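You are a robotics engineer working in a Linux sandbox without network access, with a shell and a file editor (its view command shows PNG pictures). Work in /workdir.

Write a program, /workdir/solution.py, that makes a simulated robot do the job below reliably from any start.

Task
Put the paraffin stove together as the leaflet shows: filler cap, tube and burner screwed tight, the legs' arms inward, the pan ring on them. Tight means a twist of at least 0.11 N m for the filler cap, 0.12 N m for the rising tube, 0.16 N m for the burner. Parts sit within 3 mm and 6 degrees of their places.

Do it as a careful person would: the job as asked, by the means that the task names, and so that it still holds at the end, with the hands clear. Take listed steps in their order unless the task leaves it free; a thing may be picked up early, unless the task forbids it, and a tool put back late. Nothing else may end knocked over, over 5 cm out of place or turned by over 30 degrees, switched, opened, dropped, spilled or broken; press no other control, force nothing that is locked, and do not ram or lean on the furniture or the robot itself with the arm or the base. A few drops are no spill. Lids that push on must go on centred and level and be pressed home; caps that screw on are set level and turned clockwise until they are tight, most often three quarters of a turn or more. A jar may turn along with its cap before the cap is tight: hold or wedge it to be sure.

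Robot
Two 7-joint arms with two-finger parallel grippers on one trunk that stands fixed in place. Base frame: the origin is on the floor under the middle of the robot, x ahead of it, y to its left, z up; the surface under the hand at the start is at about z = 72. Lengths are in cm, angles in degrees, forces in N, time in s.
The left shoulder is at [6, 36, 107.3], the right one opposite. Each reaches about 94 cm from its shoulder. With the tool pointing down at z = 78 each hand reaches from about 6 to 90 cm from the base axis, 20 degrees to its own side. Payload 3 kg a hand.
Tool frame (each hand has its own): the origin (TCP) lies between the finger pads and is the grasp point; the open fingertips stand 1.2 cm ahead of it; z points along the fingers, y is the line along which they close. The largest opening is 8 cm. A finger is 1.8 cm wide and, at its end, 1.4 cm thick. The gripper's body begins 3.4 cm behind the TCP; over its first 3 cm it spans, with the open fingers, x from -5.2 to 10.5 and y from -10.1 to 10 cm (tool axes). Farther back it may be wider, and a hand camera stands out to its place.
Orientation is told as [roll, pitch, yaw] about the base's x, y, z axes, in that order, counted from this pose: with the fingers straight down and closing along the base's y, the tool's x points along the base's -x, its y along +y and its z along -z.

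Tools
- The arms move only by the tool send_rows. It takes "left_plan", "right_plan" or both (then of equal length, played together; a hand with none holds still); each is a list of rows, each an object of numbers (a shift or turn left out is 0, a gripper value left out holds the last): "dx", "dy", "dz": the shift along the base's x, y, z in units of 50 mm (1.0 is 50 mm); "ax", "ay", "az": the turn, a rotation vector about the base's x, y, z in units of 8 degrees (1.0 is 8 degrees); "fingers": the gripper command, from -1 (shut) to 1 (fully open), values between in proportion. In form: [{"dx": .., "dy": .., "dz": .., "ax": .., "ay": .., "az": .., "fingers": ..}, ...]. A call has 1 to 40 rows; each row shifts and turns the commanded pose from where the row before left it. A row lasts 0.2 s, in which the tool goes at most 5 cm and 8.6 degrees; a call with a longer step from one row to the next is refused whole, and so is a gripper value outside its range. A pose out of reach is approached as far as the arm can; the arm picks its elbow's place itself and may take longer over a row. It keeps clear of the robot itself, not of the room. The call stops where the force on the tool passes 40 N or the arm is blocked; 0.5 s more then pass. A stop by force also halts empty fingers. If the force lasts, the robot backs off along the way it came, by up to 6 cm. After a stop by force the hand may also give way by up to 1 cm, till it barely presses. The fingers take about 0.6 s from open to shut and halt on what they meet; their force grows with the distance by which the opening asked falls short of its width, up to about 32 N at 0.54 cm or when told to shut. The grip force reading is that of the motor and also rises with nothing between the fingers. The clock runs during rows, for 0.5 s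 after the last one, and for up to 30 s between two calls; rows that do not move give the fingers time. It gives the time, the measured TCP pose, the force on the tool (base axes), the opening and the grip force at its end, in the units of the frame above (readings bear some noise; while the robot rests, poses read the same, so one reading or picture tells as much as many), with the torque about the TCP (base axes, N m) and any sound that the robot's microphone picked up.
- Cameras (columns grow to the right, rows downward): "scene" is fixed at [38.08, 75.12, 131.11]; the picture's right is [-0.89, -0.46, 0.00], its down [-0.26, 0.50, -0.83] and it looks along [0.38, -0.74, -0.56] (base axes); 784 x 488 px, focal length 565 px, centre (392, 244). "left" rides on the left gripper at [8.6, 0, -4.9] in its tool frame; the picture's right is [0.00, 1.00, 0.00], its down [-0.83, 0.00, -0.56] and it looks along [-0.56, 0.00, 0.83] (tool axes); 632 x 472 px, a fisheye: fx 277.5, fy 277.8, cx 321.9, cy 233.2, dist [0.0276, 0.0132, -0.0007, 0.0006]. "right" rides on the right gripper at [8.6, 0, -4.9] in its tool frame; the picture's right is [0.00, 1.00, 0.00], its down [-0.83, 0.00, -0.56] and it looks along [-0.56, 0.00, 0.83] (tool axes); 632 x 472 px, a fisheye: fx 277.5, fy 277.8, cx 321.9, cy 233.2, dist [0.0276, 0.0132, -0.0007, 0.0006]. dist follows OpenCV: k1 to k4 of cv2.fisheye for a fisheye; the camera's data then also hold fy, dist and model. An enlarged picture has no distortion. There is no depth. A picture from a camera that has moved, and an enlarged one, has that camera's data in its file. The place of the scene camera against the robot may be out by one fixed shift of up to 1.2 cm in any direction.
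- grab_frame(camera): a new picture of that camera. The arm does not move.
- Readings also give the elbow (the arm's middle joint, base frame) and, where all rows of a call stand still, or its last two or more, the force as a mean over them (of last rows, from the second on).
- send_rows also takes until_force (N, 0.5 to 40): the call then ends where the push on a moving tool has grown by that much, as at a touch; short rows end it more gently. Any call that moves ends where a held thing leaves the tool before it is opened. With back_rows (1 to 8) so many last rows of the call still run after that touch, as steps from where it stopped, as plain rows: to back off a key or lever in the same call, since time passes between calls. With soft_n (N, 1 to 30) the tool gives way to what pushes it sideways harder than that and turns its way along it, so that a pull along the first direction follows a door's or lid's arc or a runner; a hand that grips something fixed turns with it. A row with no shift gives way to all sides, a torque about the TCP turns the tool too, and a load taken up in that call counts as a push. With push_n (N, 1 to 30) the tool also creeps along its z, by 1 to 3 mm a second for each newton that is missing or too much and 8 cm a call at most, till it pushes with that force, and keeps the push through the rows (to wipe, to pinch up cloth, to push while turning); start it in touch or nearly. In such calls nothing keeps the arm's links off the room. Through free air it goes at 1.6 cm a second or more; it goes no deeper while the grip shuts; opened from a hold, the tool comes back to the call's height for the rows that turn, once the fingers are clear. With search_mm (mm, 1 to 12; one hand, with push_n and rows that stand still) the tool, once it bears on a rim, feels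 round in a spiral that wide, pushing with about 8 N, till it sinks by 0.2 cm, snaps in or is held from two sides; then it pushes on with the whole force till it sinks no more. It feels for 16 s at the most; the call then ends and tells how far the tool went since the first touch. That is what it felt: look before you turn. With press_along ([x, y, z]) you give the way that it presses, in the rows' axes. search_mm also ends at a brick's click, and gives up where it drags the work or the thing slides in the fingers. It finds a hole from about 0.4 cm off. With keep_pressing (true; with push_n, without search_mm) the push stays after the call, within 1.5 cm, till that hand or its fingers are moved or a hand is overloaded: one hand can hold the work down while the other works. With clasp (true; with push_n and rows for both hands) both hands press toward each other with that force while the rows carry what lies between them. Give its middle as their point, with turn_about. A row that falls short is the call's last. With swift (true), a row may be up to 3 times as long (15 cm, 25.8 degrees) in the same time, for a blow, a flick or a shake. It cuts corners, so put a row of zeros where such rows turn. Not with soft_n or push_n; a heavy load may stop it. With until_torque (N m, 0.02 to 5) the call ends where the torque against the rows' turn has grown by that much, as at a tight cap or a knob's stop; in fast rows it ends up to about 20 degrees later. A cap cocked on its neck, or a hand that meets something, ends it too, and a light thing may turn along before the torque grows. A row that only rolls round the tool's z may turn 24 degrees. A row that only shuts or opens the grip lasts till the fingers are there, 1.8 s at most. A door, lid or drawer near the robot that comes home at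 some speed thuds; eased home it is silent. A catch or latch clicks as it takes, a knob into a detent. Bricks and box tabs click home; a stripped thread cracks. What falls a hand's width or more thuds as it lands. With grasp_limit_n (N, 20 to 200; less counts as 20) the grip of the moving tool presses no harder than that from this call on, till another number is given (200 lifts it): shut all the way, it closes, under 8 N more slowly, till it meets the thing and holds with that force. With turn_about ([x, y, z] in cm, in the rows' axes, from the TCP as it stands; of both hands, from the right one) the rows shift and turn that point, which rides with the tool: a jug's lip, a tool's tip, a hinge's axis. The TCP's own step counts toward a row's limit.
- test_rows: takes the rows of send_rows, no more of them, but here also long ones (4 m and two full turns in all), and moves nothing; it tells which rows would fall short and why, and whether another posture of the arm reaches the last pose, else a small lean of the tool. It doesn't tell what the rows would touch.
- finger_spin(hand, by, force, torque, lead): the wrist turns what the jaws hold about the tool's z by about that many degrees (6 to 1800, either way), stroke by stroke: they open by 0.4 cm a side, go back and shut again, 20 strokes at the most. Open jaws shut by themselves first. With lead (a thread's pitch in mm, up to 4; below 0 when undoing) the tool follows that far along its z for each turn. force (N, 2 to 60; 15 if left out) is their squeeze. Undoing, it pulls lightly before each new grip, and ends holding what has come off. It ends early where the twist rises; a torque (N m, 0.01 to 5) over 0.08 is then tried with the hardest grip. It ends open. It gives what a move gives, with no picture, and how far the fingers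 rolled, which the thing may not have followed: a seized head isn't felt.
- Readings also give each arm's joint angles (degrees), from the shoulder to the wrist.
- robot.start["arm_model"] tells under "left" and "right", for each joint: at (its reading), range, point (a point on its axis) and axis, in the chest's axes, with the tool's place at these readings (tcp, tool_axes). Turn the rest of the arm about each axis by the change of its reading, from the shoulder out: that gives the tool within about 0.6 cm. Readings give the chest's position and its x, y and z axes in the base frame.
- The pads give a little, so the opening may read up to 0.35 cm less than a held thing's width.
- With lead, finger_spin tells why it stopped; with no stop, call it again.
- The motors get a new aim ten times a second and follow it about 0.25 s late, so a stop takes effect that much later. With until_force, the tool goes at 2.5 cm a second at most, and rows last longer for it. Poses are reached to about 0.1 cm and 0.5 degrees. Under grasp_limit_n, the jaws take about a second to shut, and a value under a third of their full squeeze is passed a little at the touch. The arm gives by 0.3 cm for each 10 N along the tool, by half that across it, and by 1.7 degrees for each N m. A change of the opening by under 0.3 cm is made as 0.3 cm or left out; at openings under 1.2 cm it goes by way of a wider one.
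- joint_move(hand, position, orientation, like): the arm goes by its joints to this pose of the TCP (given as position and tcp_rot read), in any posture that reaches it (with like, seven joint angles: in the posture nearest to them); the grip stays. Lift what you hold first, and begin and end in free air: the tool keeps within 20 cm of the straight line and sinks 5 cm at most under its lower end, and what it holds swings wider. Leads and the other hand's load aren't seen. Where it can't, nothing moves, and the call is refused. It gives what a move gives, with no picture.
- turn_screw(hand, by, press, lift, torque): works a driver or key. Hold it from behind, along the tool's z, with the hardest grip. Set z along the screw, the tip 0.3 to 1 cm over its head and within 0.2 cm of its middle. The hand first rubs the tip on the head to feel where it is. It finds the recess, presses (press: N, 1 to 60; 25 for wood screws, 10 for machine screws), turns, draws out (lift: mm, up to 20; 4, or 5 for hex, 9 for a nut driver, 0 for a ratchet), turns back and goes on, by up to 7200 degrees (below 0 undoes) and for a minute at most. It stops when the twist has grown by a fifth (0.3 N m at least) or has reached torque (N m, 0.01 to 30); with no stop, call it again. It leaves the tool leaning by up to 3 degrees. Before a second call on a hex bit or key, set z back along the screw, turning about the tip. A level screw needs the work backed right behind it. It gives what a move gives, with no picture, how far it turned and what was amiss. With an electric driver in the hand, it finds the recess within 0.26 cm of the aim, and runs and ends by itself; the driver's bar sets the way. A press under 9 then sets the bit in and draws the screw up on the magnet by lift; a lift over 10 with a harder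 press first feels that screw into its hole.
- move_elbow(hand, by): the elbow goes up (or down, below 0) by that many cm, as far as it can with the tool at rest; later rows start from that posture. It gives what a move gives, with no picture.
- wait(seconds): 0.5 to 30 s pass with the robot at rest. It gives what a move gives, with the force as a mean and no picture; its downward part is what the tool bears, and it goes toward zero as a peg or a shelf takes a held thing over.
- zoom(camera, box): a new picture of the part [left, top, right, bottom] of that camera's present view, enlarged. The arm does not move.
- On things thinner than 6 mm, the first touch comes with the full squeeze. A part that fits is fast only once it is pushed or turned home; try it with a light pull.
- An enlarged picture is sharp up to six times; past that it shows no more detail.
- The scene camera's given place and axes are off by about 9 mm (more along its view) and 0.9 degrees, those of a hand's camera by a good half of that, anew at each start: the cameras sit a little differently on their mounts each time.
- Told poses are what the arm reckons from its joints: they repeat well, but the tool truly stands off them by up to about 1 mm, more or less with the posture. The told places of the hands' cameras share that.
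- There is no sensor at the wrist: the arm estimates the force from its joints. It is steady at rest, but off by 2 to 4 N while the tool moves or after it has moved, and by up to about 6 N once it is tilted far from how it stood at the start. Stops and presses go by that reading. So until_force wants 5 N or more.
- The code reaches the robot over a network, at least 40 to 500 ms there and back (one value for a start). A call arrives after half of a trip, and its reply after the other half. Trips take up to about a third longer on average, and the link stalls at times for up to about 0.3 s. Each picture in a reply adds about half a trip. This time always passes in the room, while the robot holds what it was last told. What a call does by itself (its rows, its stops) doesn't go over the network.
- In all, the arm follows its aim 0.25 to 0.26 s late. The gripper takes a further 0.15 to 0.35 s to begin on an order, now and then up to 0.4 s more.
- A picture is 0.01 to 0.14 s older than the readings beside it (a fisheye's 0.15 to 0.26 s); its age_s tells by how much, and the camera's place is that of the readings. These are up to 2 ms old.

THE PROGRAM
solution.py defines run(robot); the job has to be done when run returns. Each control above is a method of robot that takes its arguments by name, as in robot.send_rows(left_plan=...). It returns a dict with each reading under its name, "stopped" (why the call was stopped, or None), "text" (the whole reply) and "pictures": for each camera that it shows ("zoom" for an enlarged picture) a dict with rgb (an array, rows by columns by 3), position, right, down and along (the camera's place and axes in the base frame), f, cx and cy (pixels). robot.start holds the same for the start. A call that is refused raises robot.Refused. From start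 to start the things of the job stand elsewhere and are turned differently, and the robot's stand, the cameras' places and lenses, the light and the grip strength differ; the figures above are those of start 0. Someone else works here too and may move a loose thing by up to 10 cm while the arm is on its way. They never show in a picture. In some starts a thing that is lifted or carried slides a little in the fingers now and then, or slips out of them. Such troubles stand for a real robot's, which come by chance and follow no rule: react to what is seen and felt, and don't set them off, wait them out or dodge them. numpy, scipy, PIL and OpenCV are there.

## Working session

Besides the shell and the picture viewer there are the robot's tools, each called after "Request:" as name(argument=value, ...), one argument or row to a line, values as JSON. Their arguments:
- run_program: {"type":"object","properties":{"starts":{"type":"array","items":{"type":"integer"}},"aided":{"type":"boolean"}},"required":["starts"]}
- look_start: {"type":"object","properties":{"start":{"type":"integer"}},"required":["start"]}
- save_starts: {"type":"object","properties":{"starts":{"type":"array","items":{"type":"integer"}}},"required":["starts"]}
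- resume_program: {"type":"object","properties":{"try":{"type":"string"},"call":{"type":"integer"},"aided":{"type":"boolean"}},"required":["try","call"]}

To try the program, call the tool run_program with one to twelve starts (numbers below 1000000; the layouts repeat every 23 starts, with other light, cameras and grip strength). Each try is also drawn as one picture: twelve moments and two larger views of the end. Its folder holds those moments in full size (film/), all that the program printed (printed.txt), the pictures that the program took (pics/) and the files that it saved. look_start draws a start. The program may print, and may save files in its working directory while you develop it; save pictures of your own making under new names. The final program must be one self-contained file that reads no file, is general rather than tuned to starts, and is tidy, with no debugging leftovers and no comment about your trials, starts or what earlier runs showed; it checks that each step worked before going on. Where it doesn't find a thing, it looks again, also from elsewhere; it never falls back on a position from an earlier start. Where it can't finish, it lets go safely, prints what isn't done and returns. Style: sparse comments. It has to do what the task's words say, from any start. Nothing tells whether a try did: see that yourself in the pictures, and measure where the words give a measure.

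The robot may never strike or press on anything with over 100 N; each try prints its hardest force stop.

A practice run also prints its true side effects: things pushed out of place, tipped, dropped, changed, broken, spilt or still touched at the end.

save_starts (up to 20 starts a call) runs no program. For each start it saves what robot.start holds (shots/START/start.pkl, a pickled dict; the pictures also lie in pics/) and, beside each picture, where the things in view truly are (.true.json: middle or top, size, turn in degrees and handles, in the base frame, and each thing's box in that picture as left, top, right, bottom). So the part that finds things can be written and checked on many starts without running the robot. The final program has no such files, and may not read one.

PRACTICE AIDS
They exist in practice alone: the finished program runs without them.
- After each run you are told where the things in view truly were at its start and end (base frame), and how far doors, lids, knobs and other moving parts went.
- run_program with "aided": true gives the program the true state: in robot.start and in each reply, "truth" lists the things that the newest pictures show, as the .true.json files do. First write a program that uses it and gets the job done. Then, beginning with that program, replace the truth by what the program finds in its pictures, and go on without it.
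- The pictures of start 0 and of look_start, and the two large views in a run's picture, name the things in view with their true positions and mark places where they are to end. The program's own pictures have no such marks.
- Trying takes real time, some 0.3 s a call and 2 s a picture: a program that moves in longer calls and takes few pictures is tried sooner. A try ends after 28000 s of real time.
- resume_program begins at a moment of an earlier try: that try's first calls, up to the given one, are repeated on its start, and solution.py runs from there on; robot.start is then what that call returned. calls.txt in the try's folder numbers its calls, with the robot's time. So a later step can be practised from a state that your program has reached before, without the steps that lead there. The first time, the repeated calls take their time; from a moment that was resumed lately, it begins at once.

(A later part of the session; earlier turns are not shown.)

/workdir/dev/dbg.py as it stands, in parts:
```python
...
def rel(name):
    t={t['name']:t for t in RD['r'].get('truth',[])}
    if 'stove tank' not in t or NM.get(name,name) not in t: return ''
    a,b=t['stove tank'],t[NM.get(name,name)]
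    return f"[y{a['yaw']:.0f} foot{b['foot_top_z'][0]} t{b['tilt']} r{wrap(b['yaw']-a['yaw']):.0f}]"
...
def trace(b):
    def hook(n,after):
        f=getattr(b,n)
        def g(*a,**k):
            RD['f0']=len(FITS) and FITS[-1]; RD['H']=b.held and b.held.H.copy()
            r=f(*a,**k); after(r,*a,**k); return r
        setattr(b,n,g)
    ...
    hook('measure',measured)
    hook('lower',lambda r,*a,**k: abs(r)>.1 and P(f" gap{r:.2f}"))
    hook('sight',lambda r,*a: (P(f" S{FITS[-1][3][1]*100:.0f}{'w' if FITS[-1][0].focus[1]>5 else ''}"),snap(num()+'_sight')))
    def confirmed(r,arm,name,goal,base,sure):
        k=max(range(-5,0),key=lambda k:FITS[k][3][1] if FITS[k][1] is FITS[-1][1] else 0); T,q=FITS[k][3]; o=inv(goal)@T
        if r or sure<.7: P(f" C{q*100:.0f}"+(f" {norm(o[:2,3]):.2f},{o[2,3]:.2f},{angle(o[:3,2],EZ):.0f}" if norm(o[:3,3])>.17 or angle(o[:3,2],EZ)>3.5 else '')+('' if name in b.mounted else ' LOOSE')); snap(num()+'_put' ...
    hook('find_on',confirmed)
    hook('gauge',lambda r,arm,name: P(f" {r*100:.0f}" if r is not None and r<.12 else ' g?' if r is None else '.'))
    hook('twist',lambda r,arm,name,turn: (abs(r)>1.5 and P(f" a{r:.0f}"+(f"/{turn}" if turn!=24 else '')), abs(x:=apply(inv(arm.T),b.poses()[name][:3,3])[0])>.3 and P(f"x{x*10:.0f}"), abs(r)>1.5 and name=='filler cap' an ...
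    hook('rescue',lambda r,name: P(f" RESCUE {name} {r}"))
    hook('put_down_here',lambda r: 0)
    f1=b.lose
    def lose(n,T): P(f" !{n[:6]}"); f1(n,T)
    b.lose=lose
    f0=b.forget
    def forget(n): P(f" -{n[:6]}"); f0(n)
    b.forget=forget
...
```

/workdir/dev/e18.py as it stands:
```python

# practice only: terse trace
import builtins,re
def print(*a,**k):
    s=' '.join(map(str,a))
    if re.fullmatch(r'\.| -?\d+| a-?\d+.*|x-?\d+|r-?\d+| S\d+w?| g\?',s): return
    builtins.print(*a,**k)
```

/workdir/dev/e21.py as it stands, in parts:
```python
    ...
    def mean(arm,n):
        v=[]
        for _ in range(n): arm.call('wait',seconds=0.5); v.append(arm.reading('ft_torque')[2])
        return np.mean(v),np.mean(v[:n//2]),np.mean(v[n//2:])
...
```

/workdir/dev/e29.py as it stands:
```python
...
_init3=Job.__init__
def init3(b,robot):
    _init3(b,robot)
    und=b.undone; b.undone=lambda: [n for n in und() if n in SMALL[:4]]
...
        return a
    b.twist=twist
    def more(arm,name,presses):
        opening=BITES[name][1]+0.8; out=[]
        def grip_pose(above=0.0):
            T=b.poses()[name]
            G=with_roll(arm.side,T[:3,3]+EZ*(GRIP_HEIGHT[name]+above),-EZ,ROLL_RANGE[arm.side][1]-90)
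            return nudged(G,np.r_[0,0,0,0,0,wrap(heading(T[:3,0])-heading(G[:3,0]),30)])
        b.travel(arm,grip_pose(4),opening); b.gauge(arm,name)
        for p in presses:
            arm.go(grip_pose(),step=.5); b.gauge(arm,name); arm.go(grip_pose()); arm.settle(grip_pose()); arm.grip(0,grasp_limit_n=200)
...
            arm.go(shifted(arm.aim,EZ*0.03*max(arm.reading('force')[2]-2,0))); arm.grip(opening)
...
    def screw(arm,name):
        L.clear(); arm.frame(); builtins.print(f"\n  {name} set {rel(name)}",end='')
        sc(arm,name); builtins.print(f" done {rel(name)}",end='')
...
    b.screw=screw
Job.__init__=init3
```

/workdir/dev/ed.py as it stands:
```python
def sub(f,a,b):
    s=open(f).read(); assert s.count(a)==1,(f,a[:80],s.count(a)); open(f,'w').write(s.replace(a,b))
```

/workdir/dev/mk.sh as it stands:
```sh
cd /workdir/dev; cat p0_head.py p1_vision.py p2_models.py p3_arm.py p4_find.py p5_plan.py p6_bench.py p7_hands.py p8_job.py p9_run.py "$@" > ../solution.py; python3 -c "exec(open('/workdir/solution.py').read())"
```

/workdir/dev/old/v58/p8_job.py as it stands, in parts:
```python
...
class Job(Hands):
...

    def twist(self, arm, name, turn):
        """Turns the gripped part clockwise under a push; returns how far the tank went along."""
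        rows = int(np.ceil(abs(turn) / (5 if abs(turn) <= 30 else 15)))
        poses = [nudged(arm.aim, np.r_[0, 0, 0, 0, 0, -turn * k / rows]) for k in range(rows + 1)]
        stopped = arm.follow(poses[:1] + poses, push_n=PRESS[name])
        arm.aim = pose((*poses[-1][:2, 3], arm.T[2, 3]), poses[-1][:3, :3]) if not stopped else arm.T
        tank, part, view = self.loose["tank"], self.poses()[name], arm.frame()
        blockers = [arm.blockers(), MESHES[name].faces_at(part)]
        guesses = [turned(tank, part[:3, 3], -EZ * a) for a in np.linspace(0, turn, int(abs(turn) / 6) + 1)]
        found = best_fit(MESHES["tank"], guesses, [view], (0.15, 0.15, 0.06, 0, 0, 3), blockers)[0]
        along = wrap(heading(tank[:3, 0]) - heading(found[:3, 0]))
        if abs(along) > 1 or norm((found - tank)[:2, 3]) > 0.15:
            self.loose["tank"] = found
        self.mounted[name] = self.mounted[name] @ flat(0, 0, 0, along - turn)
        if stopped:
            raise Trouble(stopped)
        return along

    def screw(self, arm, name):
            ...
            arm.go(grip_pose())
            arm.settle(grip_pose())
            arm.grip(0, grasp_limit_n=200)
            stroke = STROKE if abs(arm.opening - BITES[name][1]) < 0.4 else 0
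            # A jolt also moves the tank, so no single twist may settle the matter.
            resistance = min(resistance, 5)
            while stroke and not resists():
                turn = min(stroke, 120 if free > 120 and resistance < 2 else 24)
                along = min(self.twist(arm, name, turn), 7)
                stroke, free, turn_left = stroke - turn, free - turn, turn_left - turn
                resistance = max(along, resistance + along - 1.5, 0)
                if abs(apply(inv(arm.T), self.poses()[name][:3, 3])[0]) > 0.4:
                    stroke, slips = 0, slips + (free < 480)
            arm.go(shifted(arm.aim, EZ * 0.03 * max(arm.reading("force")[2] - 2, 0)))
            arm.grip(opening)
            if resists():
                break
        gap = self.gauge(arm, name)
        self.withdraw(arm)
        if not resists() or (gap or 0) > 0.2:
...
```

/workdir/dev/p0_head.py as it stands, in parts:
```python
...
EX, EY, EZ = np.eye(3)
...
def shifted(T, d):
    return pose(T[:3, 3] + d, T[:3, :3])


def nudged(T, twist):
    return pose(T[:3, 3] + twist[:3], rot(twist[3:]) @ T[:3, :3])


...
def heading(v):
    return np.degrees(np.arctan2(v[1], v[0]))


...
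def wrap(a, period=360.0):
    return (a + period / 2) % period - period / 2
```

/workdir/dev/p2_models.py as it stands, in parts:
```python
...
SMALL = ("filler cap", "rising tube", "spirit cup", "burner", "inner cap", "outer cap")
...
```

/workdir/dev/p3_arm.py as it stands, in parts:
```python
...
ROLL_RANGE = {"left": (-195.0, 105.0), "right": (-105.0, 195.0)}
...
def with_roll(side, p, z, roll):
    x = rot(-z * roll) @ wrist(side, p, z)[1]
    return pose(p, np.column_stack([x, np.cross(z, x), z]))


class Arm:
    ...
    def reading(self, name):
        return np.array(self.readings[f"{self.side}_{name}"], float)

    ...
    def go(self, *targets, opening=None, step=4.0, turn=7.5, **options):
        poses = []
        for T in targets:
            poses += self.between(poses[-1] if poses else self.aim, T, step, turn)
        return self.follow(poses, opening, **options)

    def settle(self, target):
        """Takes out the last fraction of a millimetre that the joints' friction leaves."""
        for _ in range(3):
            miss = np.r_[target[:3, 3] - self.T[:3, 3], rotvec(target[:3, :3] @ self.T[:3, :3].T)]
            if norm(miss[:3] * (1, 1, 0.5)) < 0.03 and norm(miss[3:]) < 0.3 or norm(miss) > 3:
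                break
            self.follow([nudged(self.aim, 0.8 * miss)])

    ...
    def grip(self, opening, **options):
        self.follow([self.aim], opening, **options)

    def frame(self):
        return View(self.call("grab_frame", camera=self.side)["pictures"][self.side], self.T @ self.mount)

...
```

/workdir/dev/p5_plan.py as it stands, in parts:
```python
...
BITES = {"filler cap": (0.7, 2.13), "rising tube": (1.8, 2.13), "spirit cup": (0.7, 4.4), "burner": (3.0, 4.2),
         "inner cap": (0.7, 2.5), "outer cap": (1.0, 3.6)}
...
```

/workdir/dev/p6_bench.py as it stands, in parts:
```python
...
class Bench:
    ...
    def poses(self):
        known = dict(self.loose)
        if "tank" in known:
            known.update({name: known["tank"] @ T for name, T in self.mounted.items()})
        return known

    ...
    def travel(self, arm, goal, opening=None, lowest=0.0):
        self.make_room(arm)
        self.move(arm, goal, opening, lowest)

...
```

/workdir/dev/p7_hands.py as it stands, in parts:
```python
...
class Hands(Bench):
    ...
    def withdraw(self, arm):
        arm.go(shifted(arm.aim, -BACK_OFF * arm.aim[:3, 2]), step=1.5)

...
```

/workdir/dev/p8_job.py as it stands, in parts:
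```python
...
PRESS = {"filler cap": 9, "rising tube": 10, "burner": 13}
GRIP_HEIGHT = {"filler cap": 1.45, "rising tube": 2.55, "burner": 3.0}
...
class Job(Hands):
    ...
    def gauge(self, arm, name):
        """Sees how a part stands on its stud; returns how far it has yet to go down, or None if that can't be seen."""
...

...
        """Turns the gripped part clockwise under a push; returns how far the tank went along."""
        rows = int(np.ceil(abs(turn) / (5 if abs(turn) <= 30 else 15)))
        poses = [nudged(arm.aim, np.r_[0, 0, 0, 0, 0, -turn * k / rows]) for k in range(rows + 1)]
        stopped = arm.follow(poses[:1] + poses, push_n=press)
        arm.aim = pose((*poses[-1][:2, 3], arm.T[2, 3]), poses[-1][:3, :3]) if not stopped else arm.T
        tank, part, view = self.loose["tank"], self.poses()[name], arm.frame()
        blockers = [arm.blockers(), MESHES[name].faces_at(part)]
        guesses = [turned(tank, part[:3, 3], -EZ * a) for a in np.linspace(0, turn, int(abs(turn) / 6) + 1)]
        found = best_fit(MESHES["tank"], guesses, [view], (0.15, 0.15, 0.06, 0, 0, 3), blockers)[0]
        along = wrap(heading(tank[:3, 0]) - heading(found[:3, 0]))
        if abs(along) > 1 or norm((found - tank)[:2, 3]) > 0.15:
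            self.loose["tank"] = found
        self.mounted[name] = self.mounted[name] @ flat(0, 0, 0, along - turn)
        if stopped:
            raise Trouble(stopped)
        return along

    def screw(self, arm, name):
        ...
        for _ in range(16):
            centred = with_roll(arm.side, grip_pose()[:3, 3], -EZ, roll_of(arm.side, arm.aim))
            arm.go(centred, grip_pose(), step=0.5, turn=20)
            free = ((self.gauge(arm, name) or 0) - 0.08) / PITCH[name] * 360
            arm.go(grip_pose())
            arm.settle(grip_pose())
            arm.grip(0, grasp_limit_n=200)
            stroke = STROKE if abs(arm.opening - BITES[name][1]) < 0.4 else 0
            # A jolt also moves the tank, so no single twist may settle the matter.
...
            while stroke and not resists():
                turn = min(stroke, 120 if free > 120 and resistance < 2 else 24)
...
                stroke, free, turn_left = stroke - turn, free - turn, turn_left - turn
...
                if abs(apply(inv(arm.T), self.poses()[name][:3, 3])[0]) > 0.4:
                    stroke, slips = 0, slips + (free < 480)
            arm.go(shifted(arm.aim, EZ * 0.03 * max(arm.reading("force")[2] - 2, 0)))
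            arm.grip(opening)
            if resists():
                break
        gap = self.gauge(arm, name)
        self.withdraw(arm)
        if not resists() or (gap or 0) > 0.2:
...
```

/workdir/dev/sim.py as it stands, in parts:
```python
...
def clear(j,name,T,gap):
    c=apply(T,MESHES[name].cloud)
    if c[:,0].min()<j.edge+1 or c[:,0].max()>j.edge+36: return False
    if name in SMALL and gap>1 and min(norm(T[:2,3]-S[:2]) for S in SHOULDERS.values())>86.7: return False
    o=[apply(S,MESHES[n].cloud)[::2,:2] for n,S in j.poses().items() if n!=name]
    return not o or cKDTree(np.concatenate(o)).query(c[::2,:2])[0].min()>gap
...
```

```bash
cd /workdir/dev; mkdir -p old/v58; cp p*.py old/v58/; python3 - <<'EOF'
exec(open('ed.py').read())
sub('p8_job.py','''    def twist(self, arm, name, turn):
''','''    def twist(self, arm, name, turn, press):
''')
sub('p8_job.py','push_n=PRESS[name])','push_n=press)')
sub('p8_job.py','''            # A jolt also moves the tank, so no single twist may settle the matter.
            resistance = min(resistance, 5)
''','''            # A jolt also moves the tank, so no single twist may settle the matter.
            resistance, press = min(resistance, 5), PRESS[name]
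''')
sub('p8_job.py','''                along = min(self.twist(arm, name, turn), 7)
                stroke, free, turn_left = stroke - turn, free - turn, turn_left - turn
                resistance = max(along, resistance + along - 1.5, 0)
''','''                along = self.twist(arm, name, turn, press)
                stroke, free, turn_left = stroke - turn, free - turn, turn_left - turn
                resistance = max(max(resistance - 1.5, 0) + min(along, 7), 0)
                # Where the tank slides before the fingers do, a harder push gives more twist.
                if along > 16 and press == PRESS[name]:
                    resistance, press = min(resistance, 10), 1.7 * press
''')
s=open('e11.py').read().replace("hook('twist',lambda r,arm,name,turn:","hook('twist',lambda r,arm,name,turn,press:"); open('e11.py','w').write(s)
open('e29.py','w').write('''# practice only: twist log, then mean twist of further turns at the deciding push
_init3=Job.__init__
def init3(b,robot):
    _init3(b,robot)
    und=b.undone; b.undone=lambda: [n for n in und() if n in SMALL[:4]]
    sc=b.screw; tw=b.twist; L=[]
    def twist(arm,name,turn,press):
        a=tw(arm,name,turn,press); L.append((a,press,arm.reading('ft_torque')[2]))
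        if abs(a)>1.5: builtins.print(f" a{a:.0f}{'!' if press>PRESS[name] else ''}",end='')
        return a
    b.twist=twist
    def more(arm,name,presses):
        opening=BITES[name][1]+0.8; out=[]
        def grip_pose(above=0.0):
            T=b.poses()[name]
            G=with_roll(arm.side,T[:3,3]+EZ*(GRIP_HEIGHT[name]+above),-EZ,ROLL_RANGE[arm.side][1]-90)
            return nudged(G,np.r_[0,0,0,0,0,wrap(heading(T[:3,0])-heading(G[:3,0]),30)])
        b.travel(arm,grip_pose(4),opening); b.gauge(arm,name)
        for p in presses:
            arm.go(grip_pose(),step=.5); b.gauge(arm,name); arm.go(grip_pose()); arm.settle(grip_pose()); arm.grip(0,grasp_limit_n=200)
            for k in range(2): Job.twist(b,arm,name,10,p); out.append(arm.reading('ft_torque')[2])
            arm.go(shifted(arm.aim,EZ*0.03*max(arm.reading('force')[2]-2,0))); arm.grip(opening)
        arm.frame(); b.withdraw(arm); return np.array(out)
    def screw(arm,name):
        L.clear(); arm.frame(); builtins.print(f"\\n  {name} set {rel(name)}",end='')
        sc(arm,name); builtins.print(f" done {rel(name)}",end='')
        free=np.mean([t for a,p,t in L[:-4] if abs(a)<1]); hard=[t for a,p,t in L if a>3]
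        m=np.r_[hard,more(arm,name,(L[-1][1],)*4)]-free
        builtins.print(f" twist {m.mean():.2f}+-{m.std()/len(m)**.5:.2f} at {L[-1][1]:.0f}N then {rel(name).split()[-1]}",end='')
    b.screw=screw
Job.__init__=init3
''')
EOF
sed -n '/stroke = STROKE/,/arm.grip(opening)/p' p8_job.py; sh mk.sh dbg.py e11.py e18.py e29.py
```

```text
            stroke = STROKE if abs(arm.opening - BITES[name][1]) < 0.4 else 0
            # A jolt also moves the tank, so no single twist may settle the matter.
            resistance, press = min(resistance, 5), PRESS[name]
            while stroke and not resists():
                turn = min(stroke, 120 if free > 120 and resistance < 2 else 24)
                along = self.twist(arm, name, turn, press)
                stroke, free, turn_left = stroke - turn, free - turn, turn_left - turn
                resistance = max(max(resistance - 1.5, 0) + min(along, 7), 0)
                # Where the tank slides before the fingers do, a harder push gives more twist.
                if along > 16 and press == PRESS[name]:
                    resistance, press = min(resistance, 10), 1.7 * press
                if abs(apply(inv(arm.T), self.poses()[name][:3, 3])[0]) > 0.4:
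                    stroke, slips = 0, slips + (free < 480)
            arm.go(shifted(arm.aim, EZ * 0.03 * max(arm.reading("force")[2] - 2, 0)))
            arm.grip(opening)
```

```bash
cd /workdir/dev; ls; cat mk.sh; wc -l p*.py; grep -n "def screw" -A110 p*.py | head -220
```

```text
ba.py
ck.py
dbg.py
devtools.py
dims_f.py
dims_l.py
dims_p.py
dims_p2.py
dims_t.py
e1.py
e10.py
e11.py
e12.py
e13.py
e14.py
e15.py
e16.py
e17.py
e18.py
e19.py
e2.py
e20.py
e21.py
e22.py
e23.py
e24.py
e25.py
e26.py
e27.py
e28.py
e29.py
e3.py
e4.py
e5.py
e6.py
e7.py
e8.py
e9.py
ed.py
lay.py
lib0.py
m1.png
m2.png
m3.png
mk.sh
mock.py
mont.py
off.py
old
p0_head.py
p1_vision.py
p2_models.py
p3_arm.py
p4_find.py
p5_plan.py
p6_bench.py
p7_hands.py
p8_job.py
p9_run.py
rp.py
sim.py
t1.py
t10.py
t11.py
t12.py
t13.py
t14.py
t15.py
t16.py
t17.py
t18.py
t19.py
t2.py
t20.py
t21.py
t22.py
t23.py
t3.py
t30.py
t31.py
t32.py
t33.py
t34.py
t35.py
t36.py
t37.py
t38.py
t39.py
t4.py
t5.py
t6.py
t7.py
t8.py
t9.py
tri.py
cd /workdir/dev; cat p0_head.py p1_vision.py p2_models.py p3_arm.py p4_find.py p5_plan.py p6_bench.py p7_hands.py p8_job.py p9_run.py "$@" > ../solution.py; python3 -c "exec(open('/workdir/solution.py').read())"
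    83 p0_head.py
   252 p1_vision.py
    71 p2_models.py
   175 p3_arm.py
   213 p4_find.py
   159 p5_plan.py
   341 p6_bench.py
   396 p7_hands.py
   304 p8_job.py
    25 p9_run.py
  2019 total
p8_job.py:182:    def screw(self, arm, name):
p8_job.py-183-        """Turns a part down its thread till the tank, pressed onto the table, turns along or the hardest grip slips."""
p8_job.py-184-        opening, resistance, slips, turn_left = BITES[name][1] + 0.8, 0.0, 0, (THREAD[name] / PITCH[name] + 3) * 360
p8_job.py-185-
p8_job.py-186-        def grip_pose(above=0.0):
p8_job.py-187-            T = self.poses()[name]
p8_job.py-188-            G = with_roll(arm.side, T[:3, 3] + EZ * (GRIP_HEIGHT[name] + above), -EZ, ROLL_RANGE[arm.side][1] - 35)
p8_job.py-189-            return nudged(G, np.r_[0, 0, 0, 0, 0, wrap(heading(T[:3, 0]) - heading(G[:3, 0]), 30)])
p8_job.py-190-
p8_job.py-191-        def resists():
p8_job.py-192-            return resistance >= 12 or slips >= 3 or turn_left <= 0
p8_job.py-193-
p8_job.py-194-        self.travel(arm, grip_pose(4), opening)
p8_job.py-195-        self.gauge(arm, name)
p8_job.py-196-        for _ in range(16):
p8_job.py-197-            centred = with_roll(arm.side, grip_pose()[:3, 3], -EZ, roll_of(arm.side, arm.aim))
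p8_job.py-198-            arm.go(centred, grip_pose(), step=0.5, turn=20)
p8_job.py-199-            free = ((self.gauge(arm, name) or 0) - 0.08) / PITCH[name] * 360
p8_job.py-200-            arm.go(grip_pose())
p8_job.py-201-            arm.settle(grip_pose())
p8_job.py-202-            arm.grip(0, grasp_limit_n=200)
p8_job.py-203-            stroke = STROKE if abs(arm.opening - BITES[name][1]) < 0.4 else 0
p8_job.py-204-            # A jolt also moves the tank, so no single twist may settle the matter.
p8_job.py-205-            resistance, press = min(resistance, 5), PRESS[name]
p8_job.py-206-            while stroke and not resists():
p8_job.py-207-                turn = min(stroke, 120 if free > 120 and resistance < 2 else 24)
p8_job.py-208-                along = self.twist(arm, name, turn, press)
p8_job.py-209-                stroke, free, turn_left = stroke - turn, free - turn, turn_left - turn
p8_job.py-210-                resistance = max(max(resistance - 1.5, 0) + min(along, 7), 0)
p8_job.py-211-                # Where the tank slides before the fingers do, a harder push gives more twist.
p8_job.py-212-                if along > 16 and press == PRESS[name]:
p8_job.py-213-                    resistance, press = min(resistance, 10), 1.7 * press
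p8_job.py-214-                if abs(apply(inv(arm.T), self.poses()[name][:3, 3])[0]) > 0.4:
p8_job.py-215-                    stroke, slips = 0, slips + (free < 480)
p8_job.py-216-            arm.go(shifted(arm.aim, EZ * 0.03 * max(arm.reading("force")[2] - 2, 0)))
p8_job.py-217-            arm.grip(opening)
p8_job.py-218-            if resists():
p8_job.py-219-                break
p8_job.py-220-        gap = self.gauge(arm, name)
p8_job.py-221-        self.withdraw(arm)
p8_job.py-222-        if not resists() or (gap or 0) > 0.2:
p8_job.py-223-            raise Trouble(f"the {name} didn't come tight")
p8_job.py-224-        self.tight.add(name)
p8_job.py-225-
p8_job.py-226-    # the whole
p8_job.py-227-
p8_job.py-228-    def search(self):
p8_job.py-229-        if not self.survey():
p8_job.py-230-            self.searches += 1
p8_job.py-231-            if "tank" not in self.loose or not (any(self.rescue(name) for name in self.missing() if name in TINTS)
p8_job.py-232-                                                or self.check_dome()):
p8_job.py-233-                raise Trouble("not found: " + ", ".join(self.missing()))
p8_job.py-234-
p8_job.py-235-    def check_dome(self):
p8_job.py-236-        """Looks whether a missing part has come to rest on top of the tank."""
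p8_job.py-237-        missing, point = self.missing(), self.loose["tank"][:3, 3] + EZ * DOME_TOP
p8_job.py-238-        arm = self.arms["left" if point[1] > -2 else "right"]
p8_job.py-239-        lost = [name for name in missing if name in SMALL and name in self.upset]
p8_job.py-240-        if lost and self.face(arm, point, 32, 64, (-40, 0, 40)[self.searches % 3]):
p8_job.py-241-            view = arm.look(point, 8)
p8_job.py-242-            for name in lost:
p8_job.py-243-                T, score = fit_on_dome(name, self.loose["tank"], view, self.blockers(arm, name))
p8_job.py-244-                if score > 0.72:
p8_job.py-245-                    self.loose[name] = T
p8_job.py-246-        return self.missing() != missing
p8_job.py-247-
p8_job.py-248-    def rescue(self, name):
p8_job.py-249-        """Looks whether a missing part leans on something. If so, lays it flat or slides the tank out of its way."""
p8_job.py-250-        T, score = propped_pose(name, self.overviews(), self.margin() > 0.7)
p8_job.py-251-        if score > 0.45 and not self.lay_flat(name, T):
p8_job.py-252-            self.loose[name], self.propped = T, name
p8_job.py-253-            self.bad_places.append(self.loose["tank"])
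p8_job.py-254-            try:
p8_job.py-255-                self.place_tank()
p8_job.py-256-            finally:
p8_job.py-257-                self.forget(name)
p8_job.py-258-                self.propped = None
p8_job.py-259-        return score > 0.45
p8_job.py-260-
p8_job.py-261-    def step(self):
p8_job.py-262-        """Does the next thing that the assembly needs."""
p8_job.py-263-        self.check_hold()
p8_job.py-264-        self.free_fingers()
p8_job.py-265-        if self.held:
p8_job.py-266-            return self.deliver()
p8_job.py-267-        if self.missing():
p8_job.py-268-            return self.search()
p8_job.py-269-        name = self.due()
p8_job.py-270-        if self.work_place is None or norm(self.work_place - self.loose["tank"][:3, 3]) > 3:
p8_job.py-271-            return self.place_tank()
p8_job.py-272-        arm = self.spinner(name) if name in SCREWED else None
p8_job.py-273-        if arm and name in self.mounted:
p8_job.py-274-            return self.screw(arm, name)
p8_job.py-275-        workable = arm or name not in SCREWED
p8_job.py-276-        plan = workable and self.choose(name, self.resting_seats(name), STEEP if name == "pan ring" else TILTS)
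p8_job.py-277-        if plan:
p8_job.py-278-            return self.take(name, plan, "tank")
p8_job.py-279-        if (workable or self.awkward(name) and name not in self.fetched) and self.shift(name):
p8_job.py-280-            return self.fetched.add(name)
p8_job.py-281-        T = self.poses()[name]
p8_job.py-282-        for other in SMALL + ("pan ring",):
p8_job.py-283-            if other != name and other in self.loose and workable and not plans(name, T, [T], self.room(name)):
p8_job.py-284-                if plans(name, T, [T], self.room(name, other)) and self.shift(other, apply(T, MESHES[name].cloud)):
p8_job.py-285-                    return None
p8_job.py-286-        if workable and not plans(name, T, [T], self.room(name, "tank", *self.mounted)):
p8_job.py-287-            self.forget(name)
p8_job.py-288-        else:
p8_job.py-289-            self.work_place = None
p8_job.py-290-            self.bad_places.append(self.loose["tank"])
p8_job.py-291-        raise Trouble(f"there is no way to fit the {name} from here")
p8_job.py-292-
```

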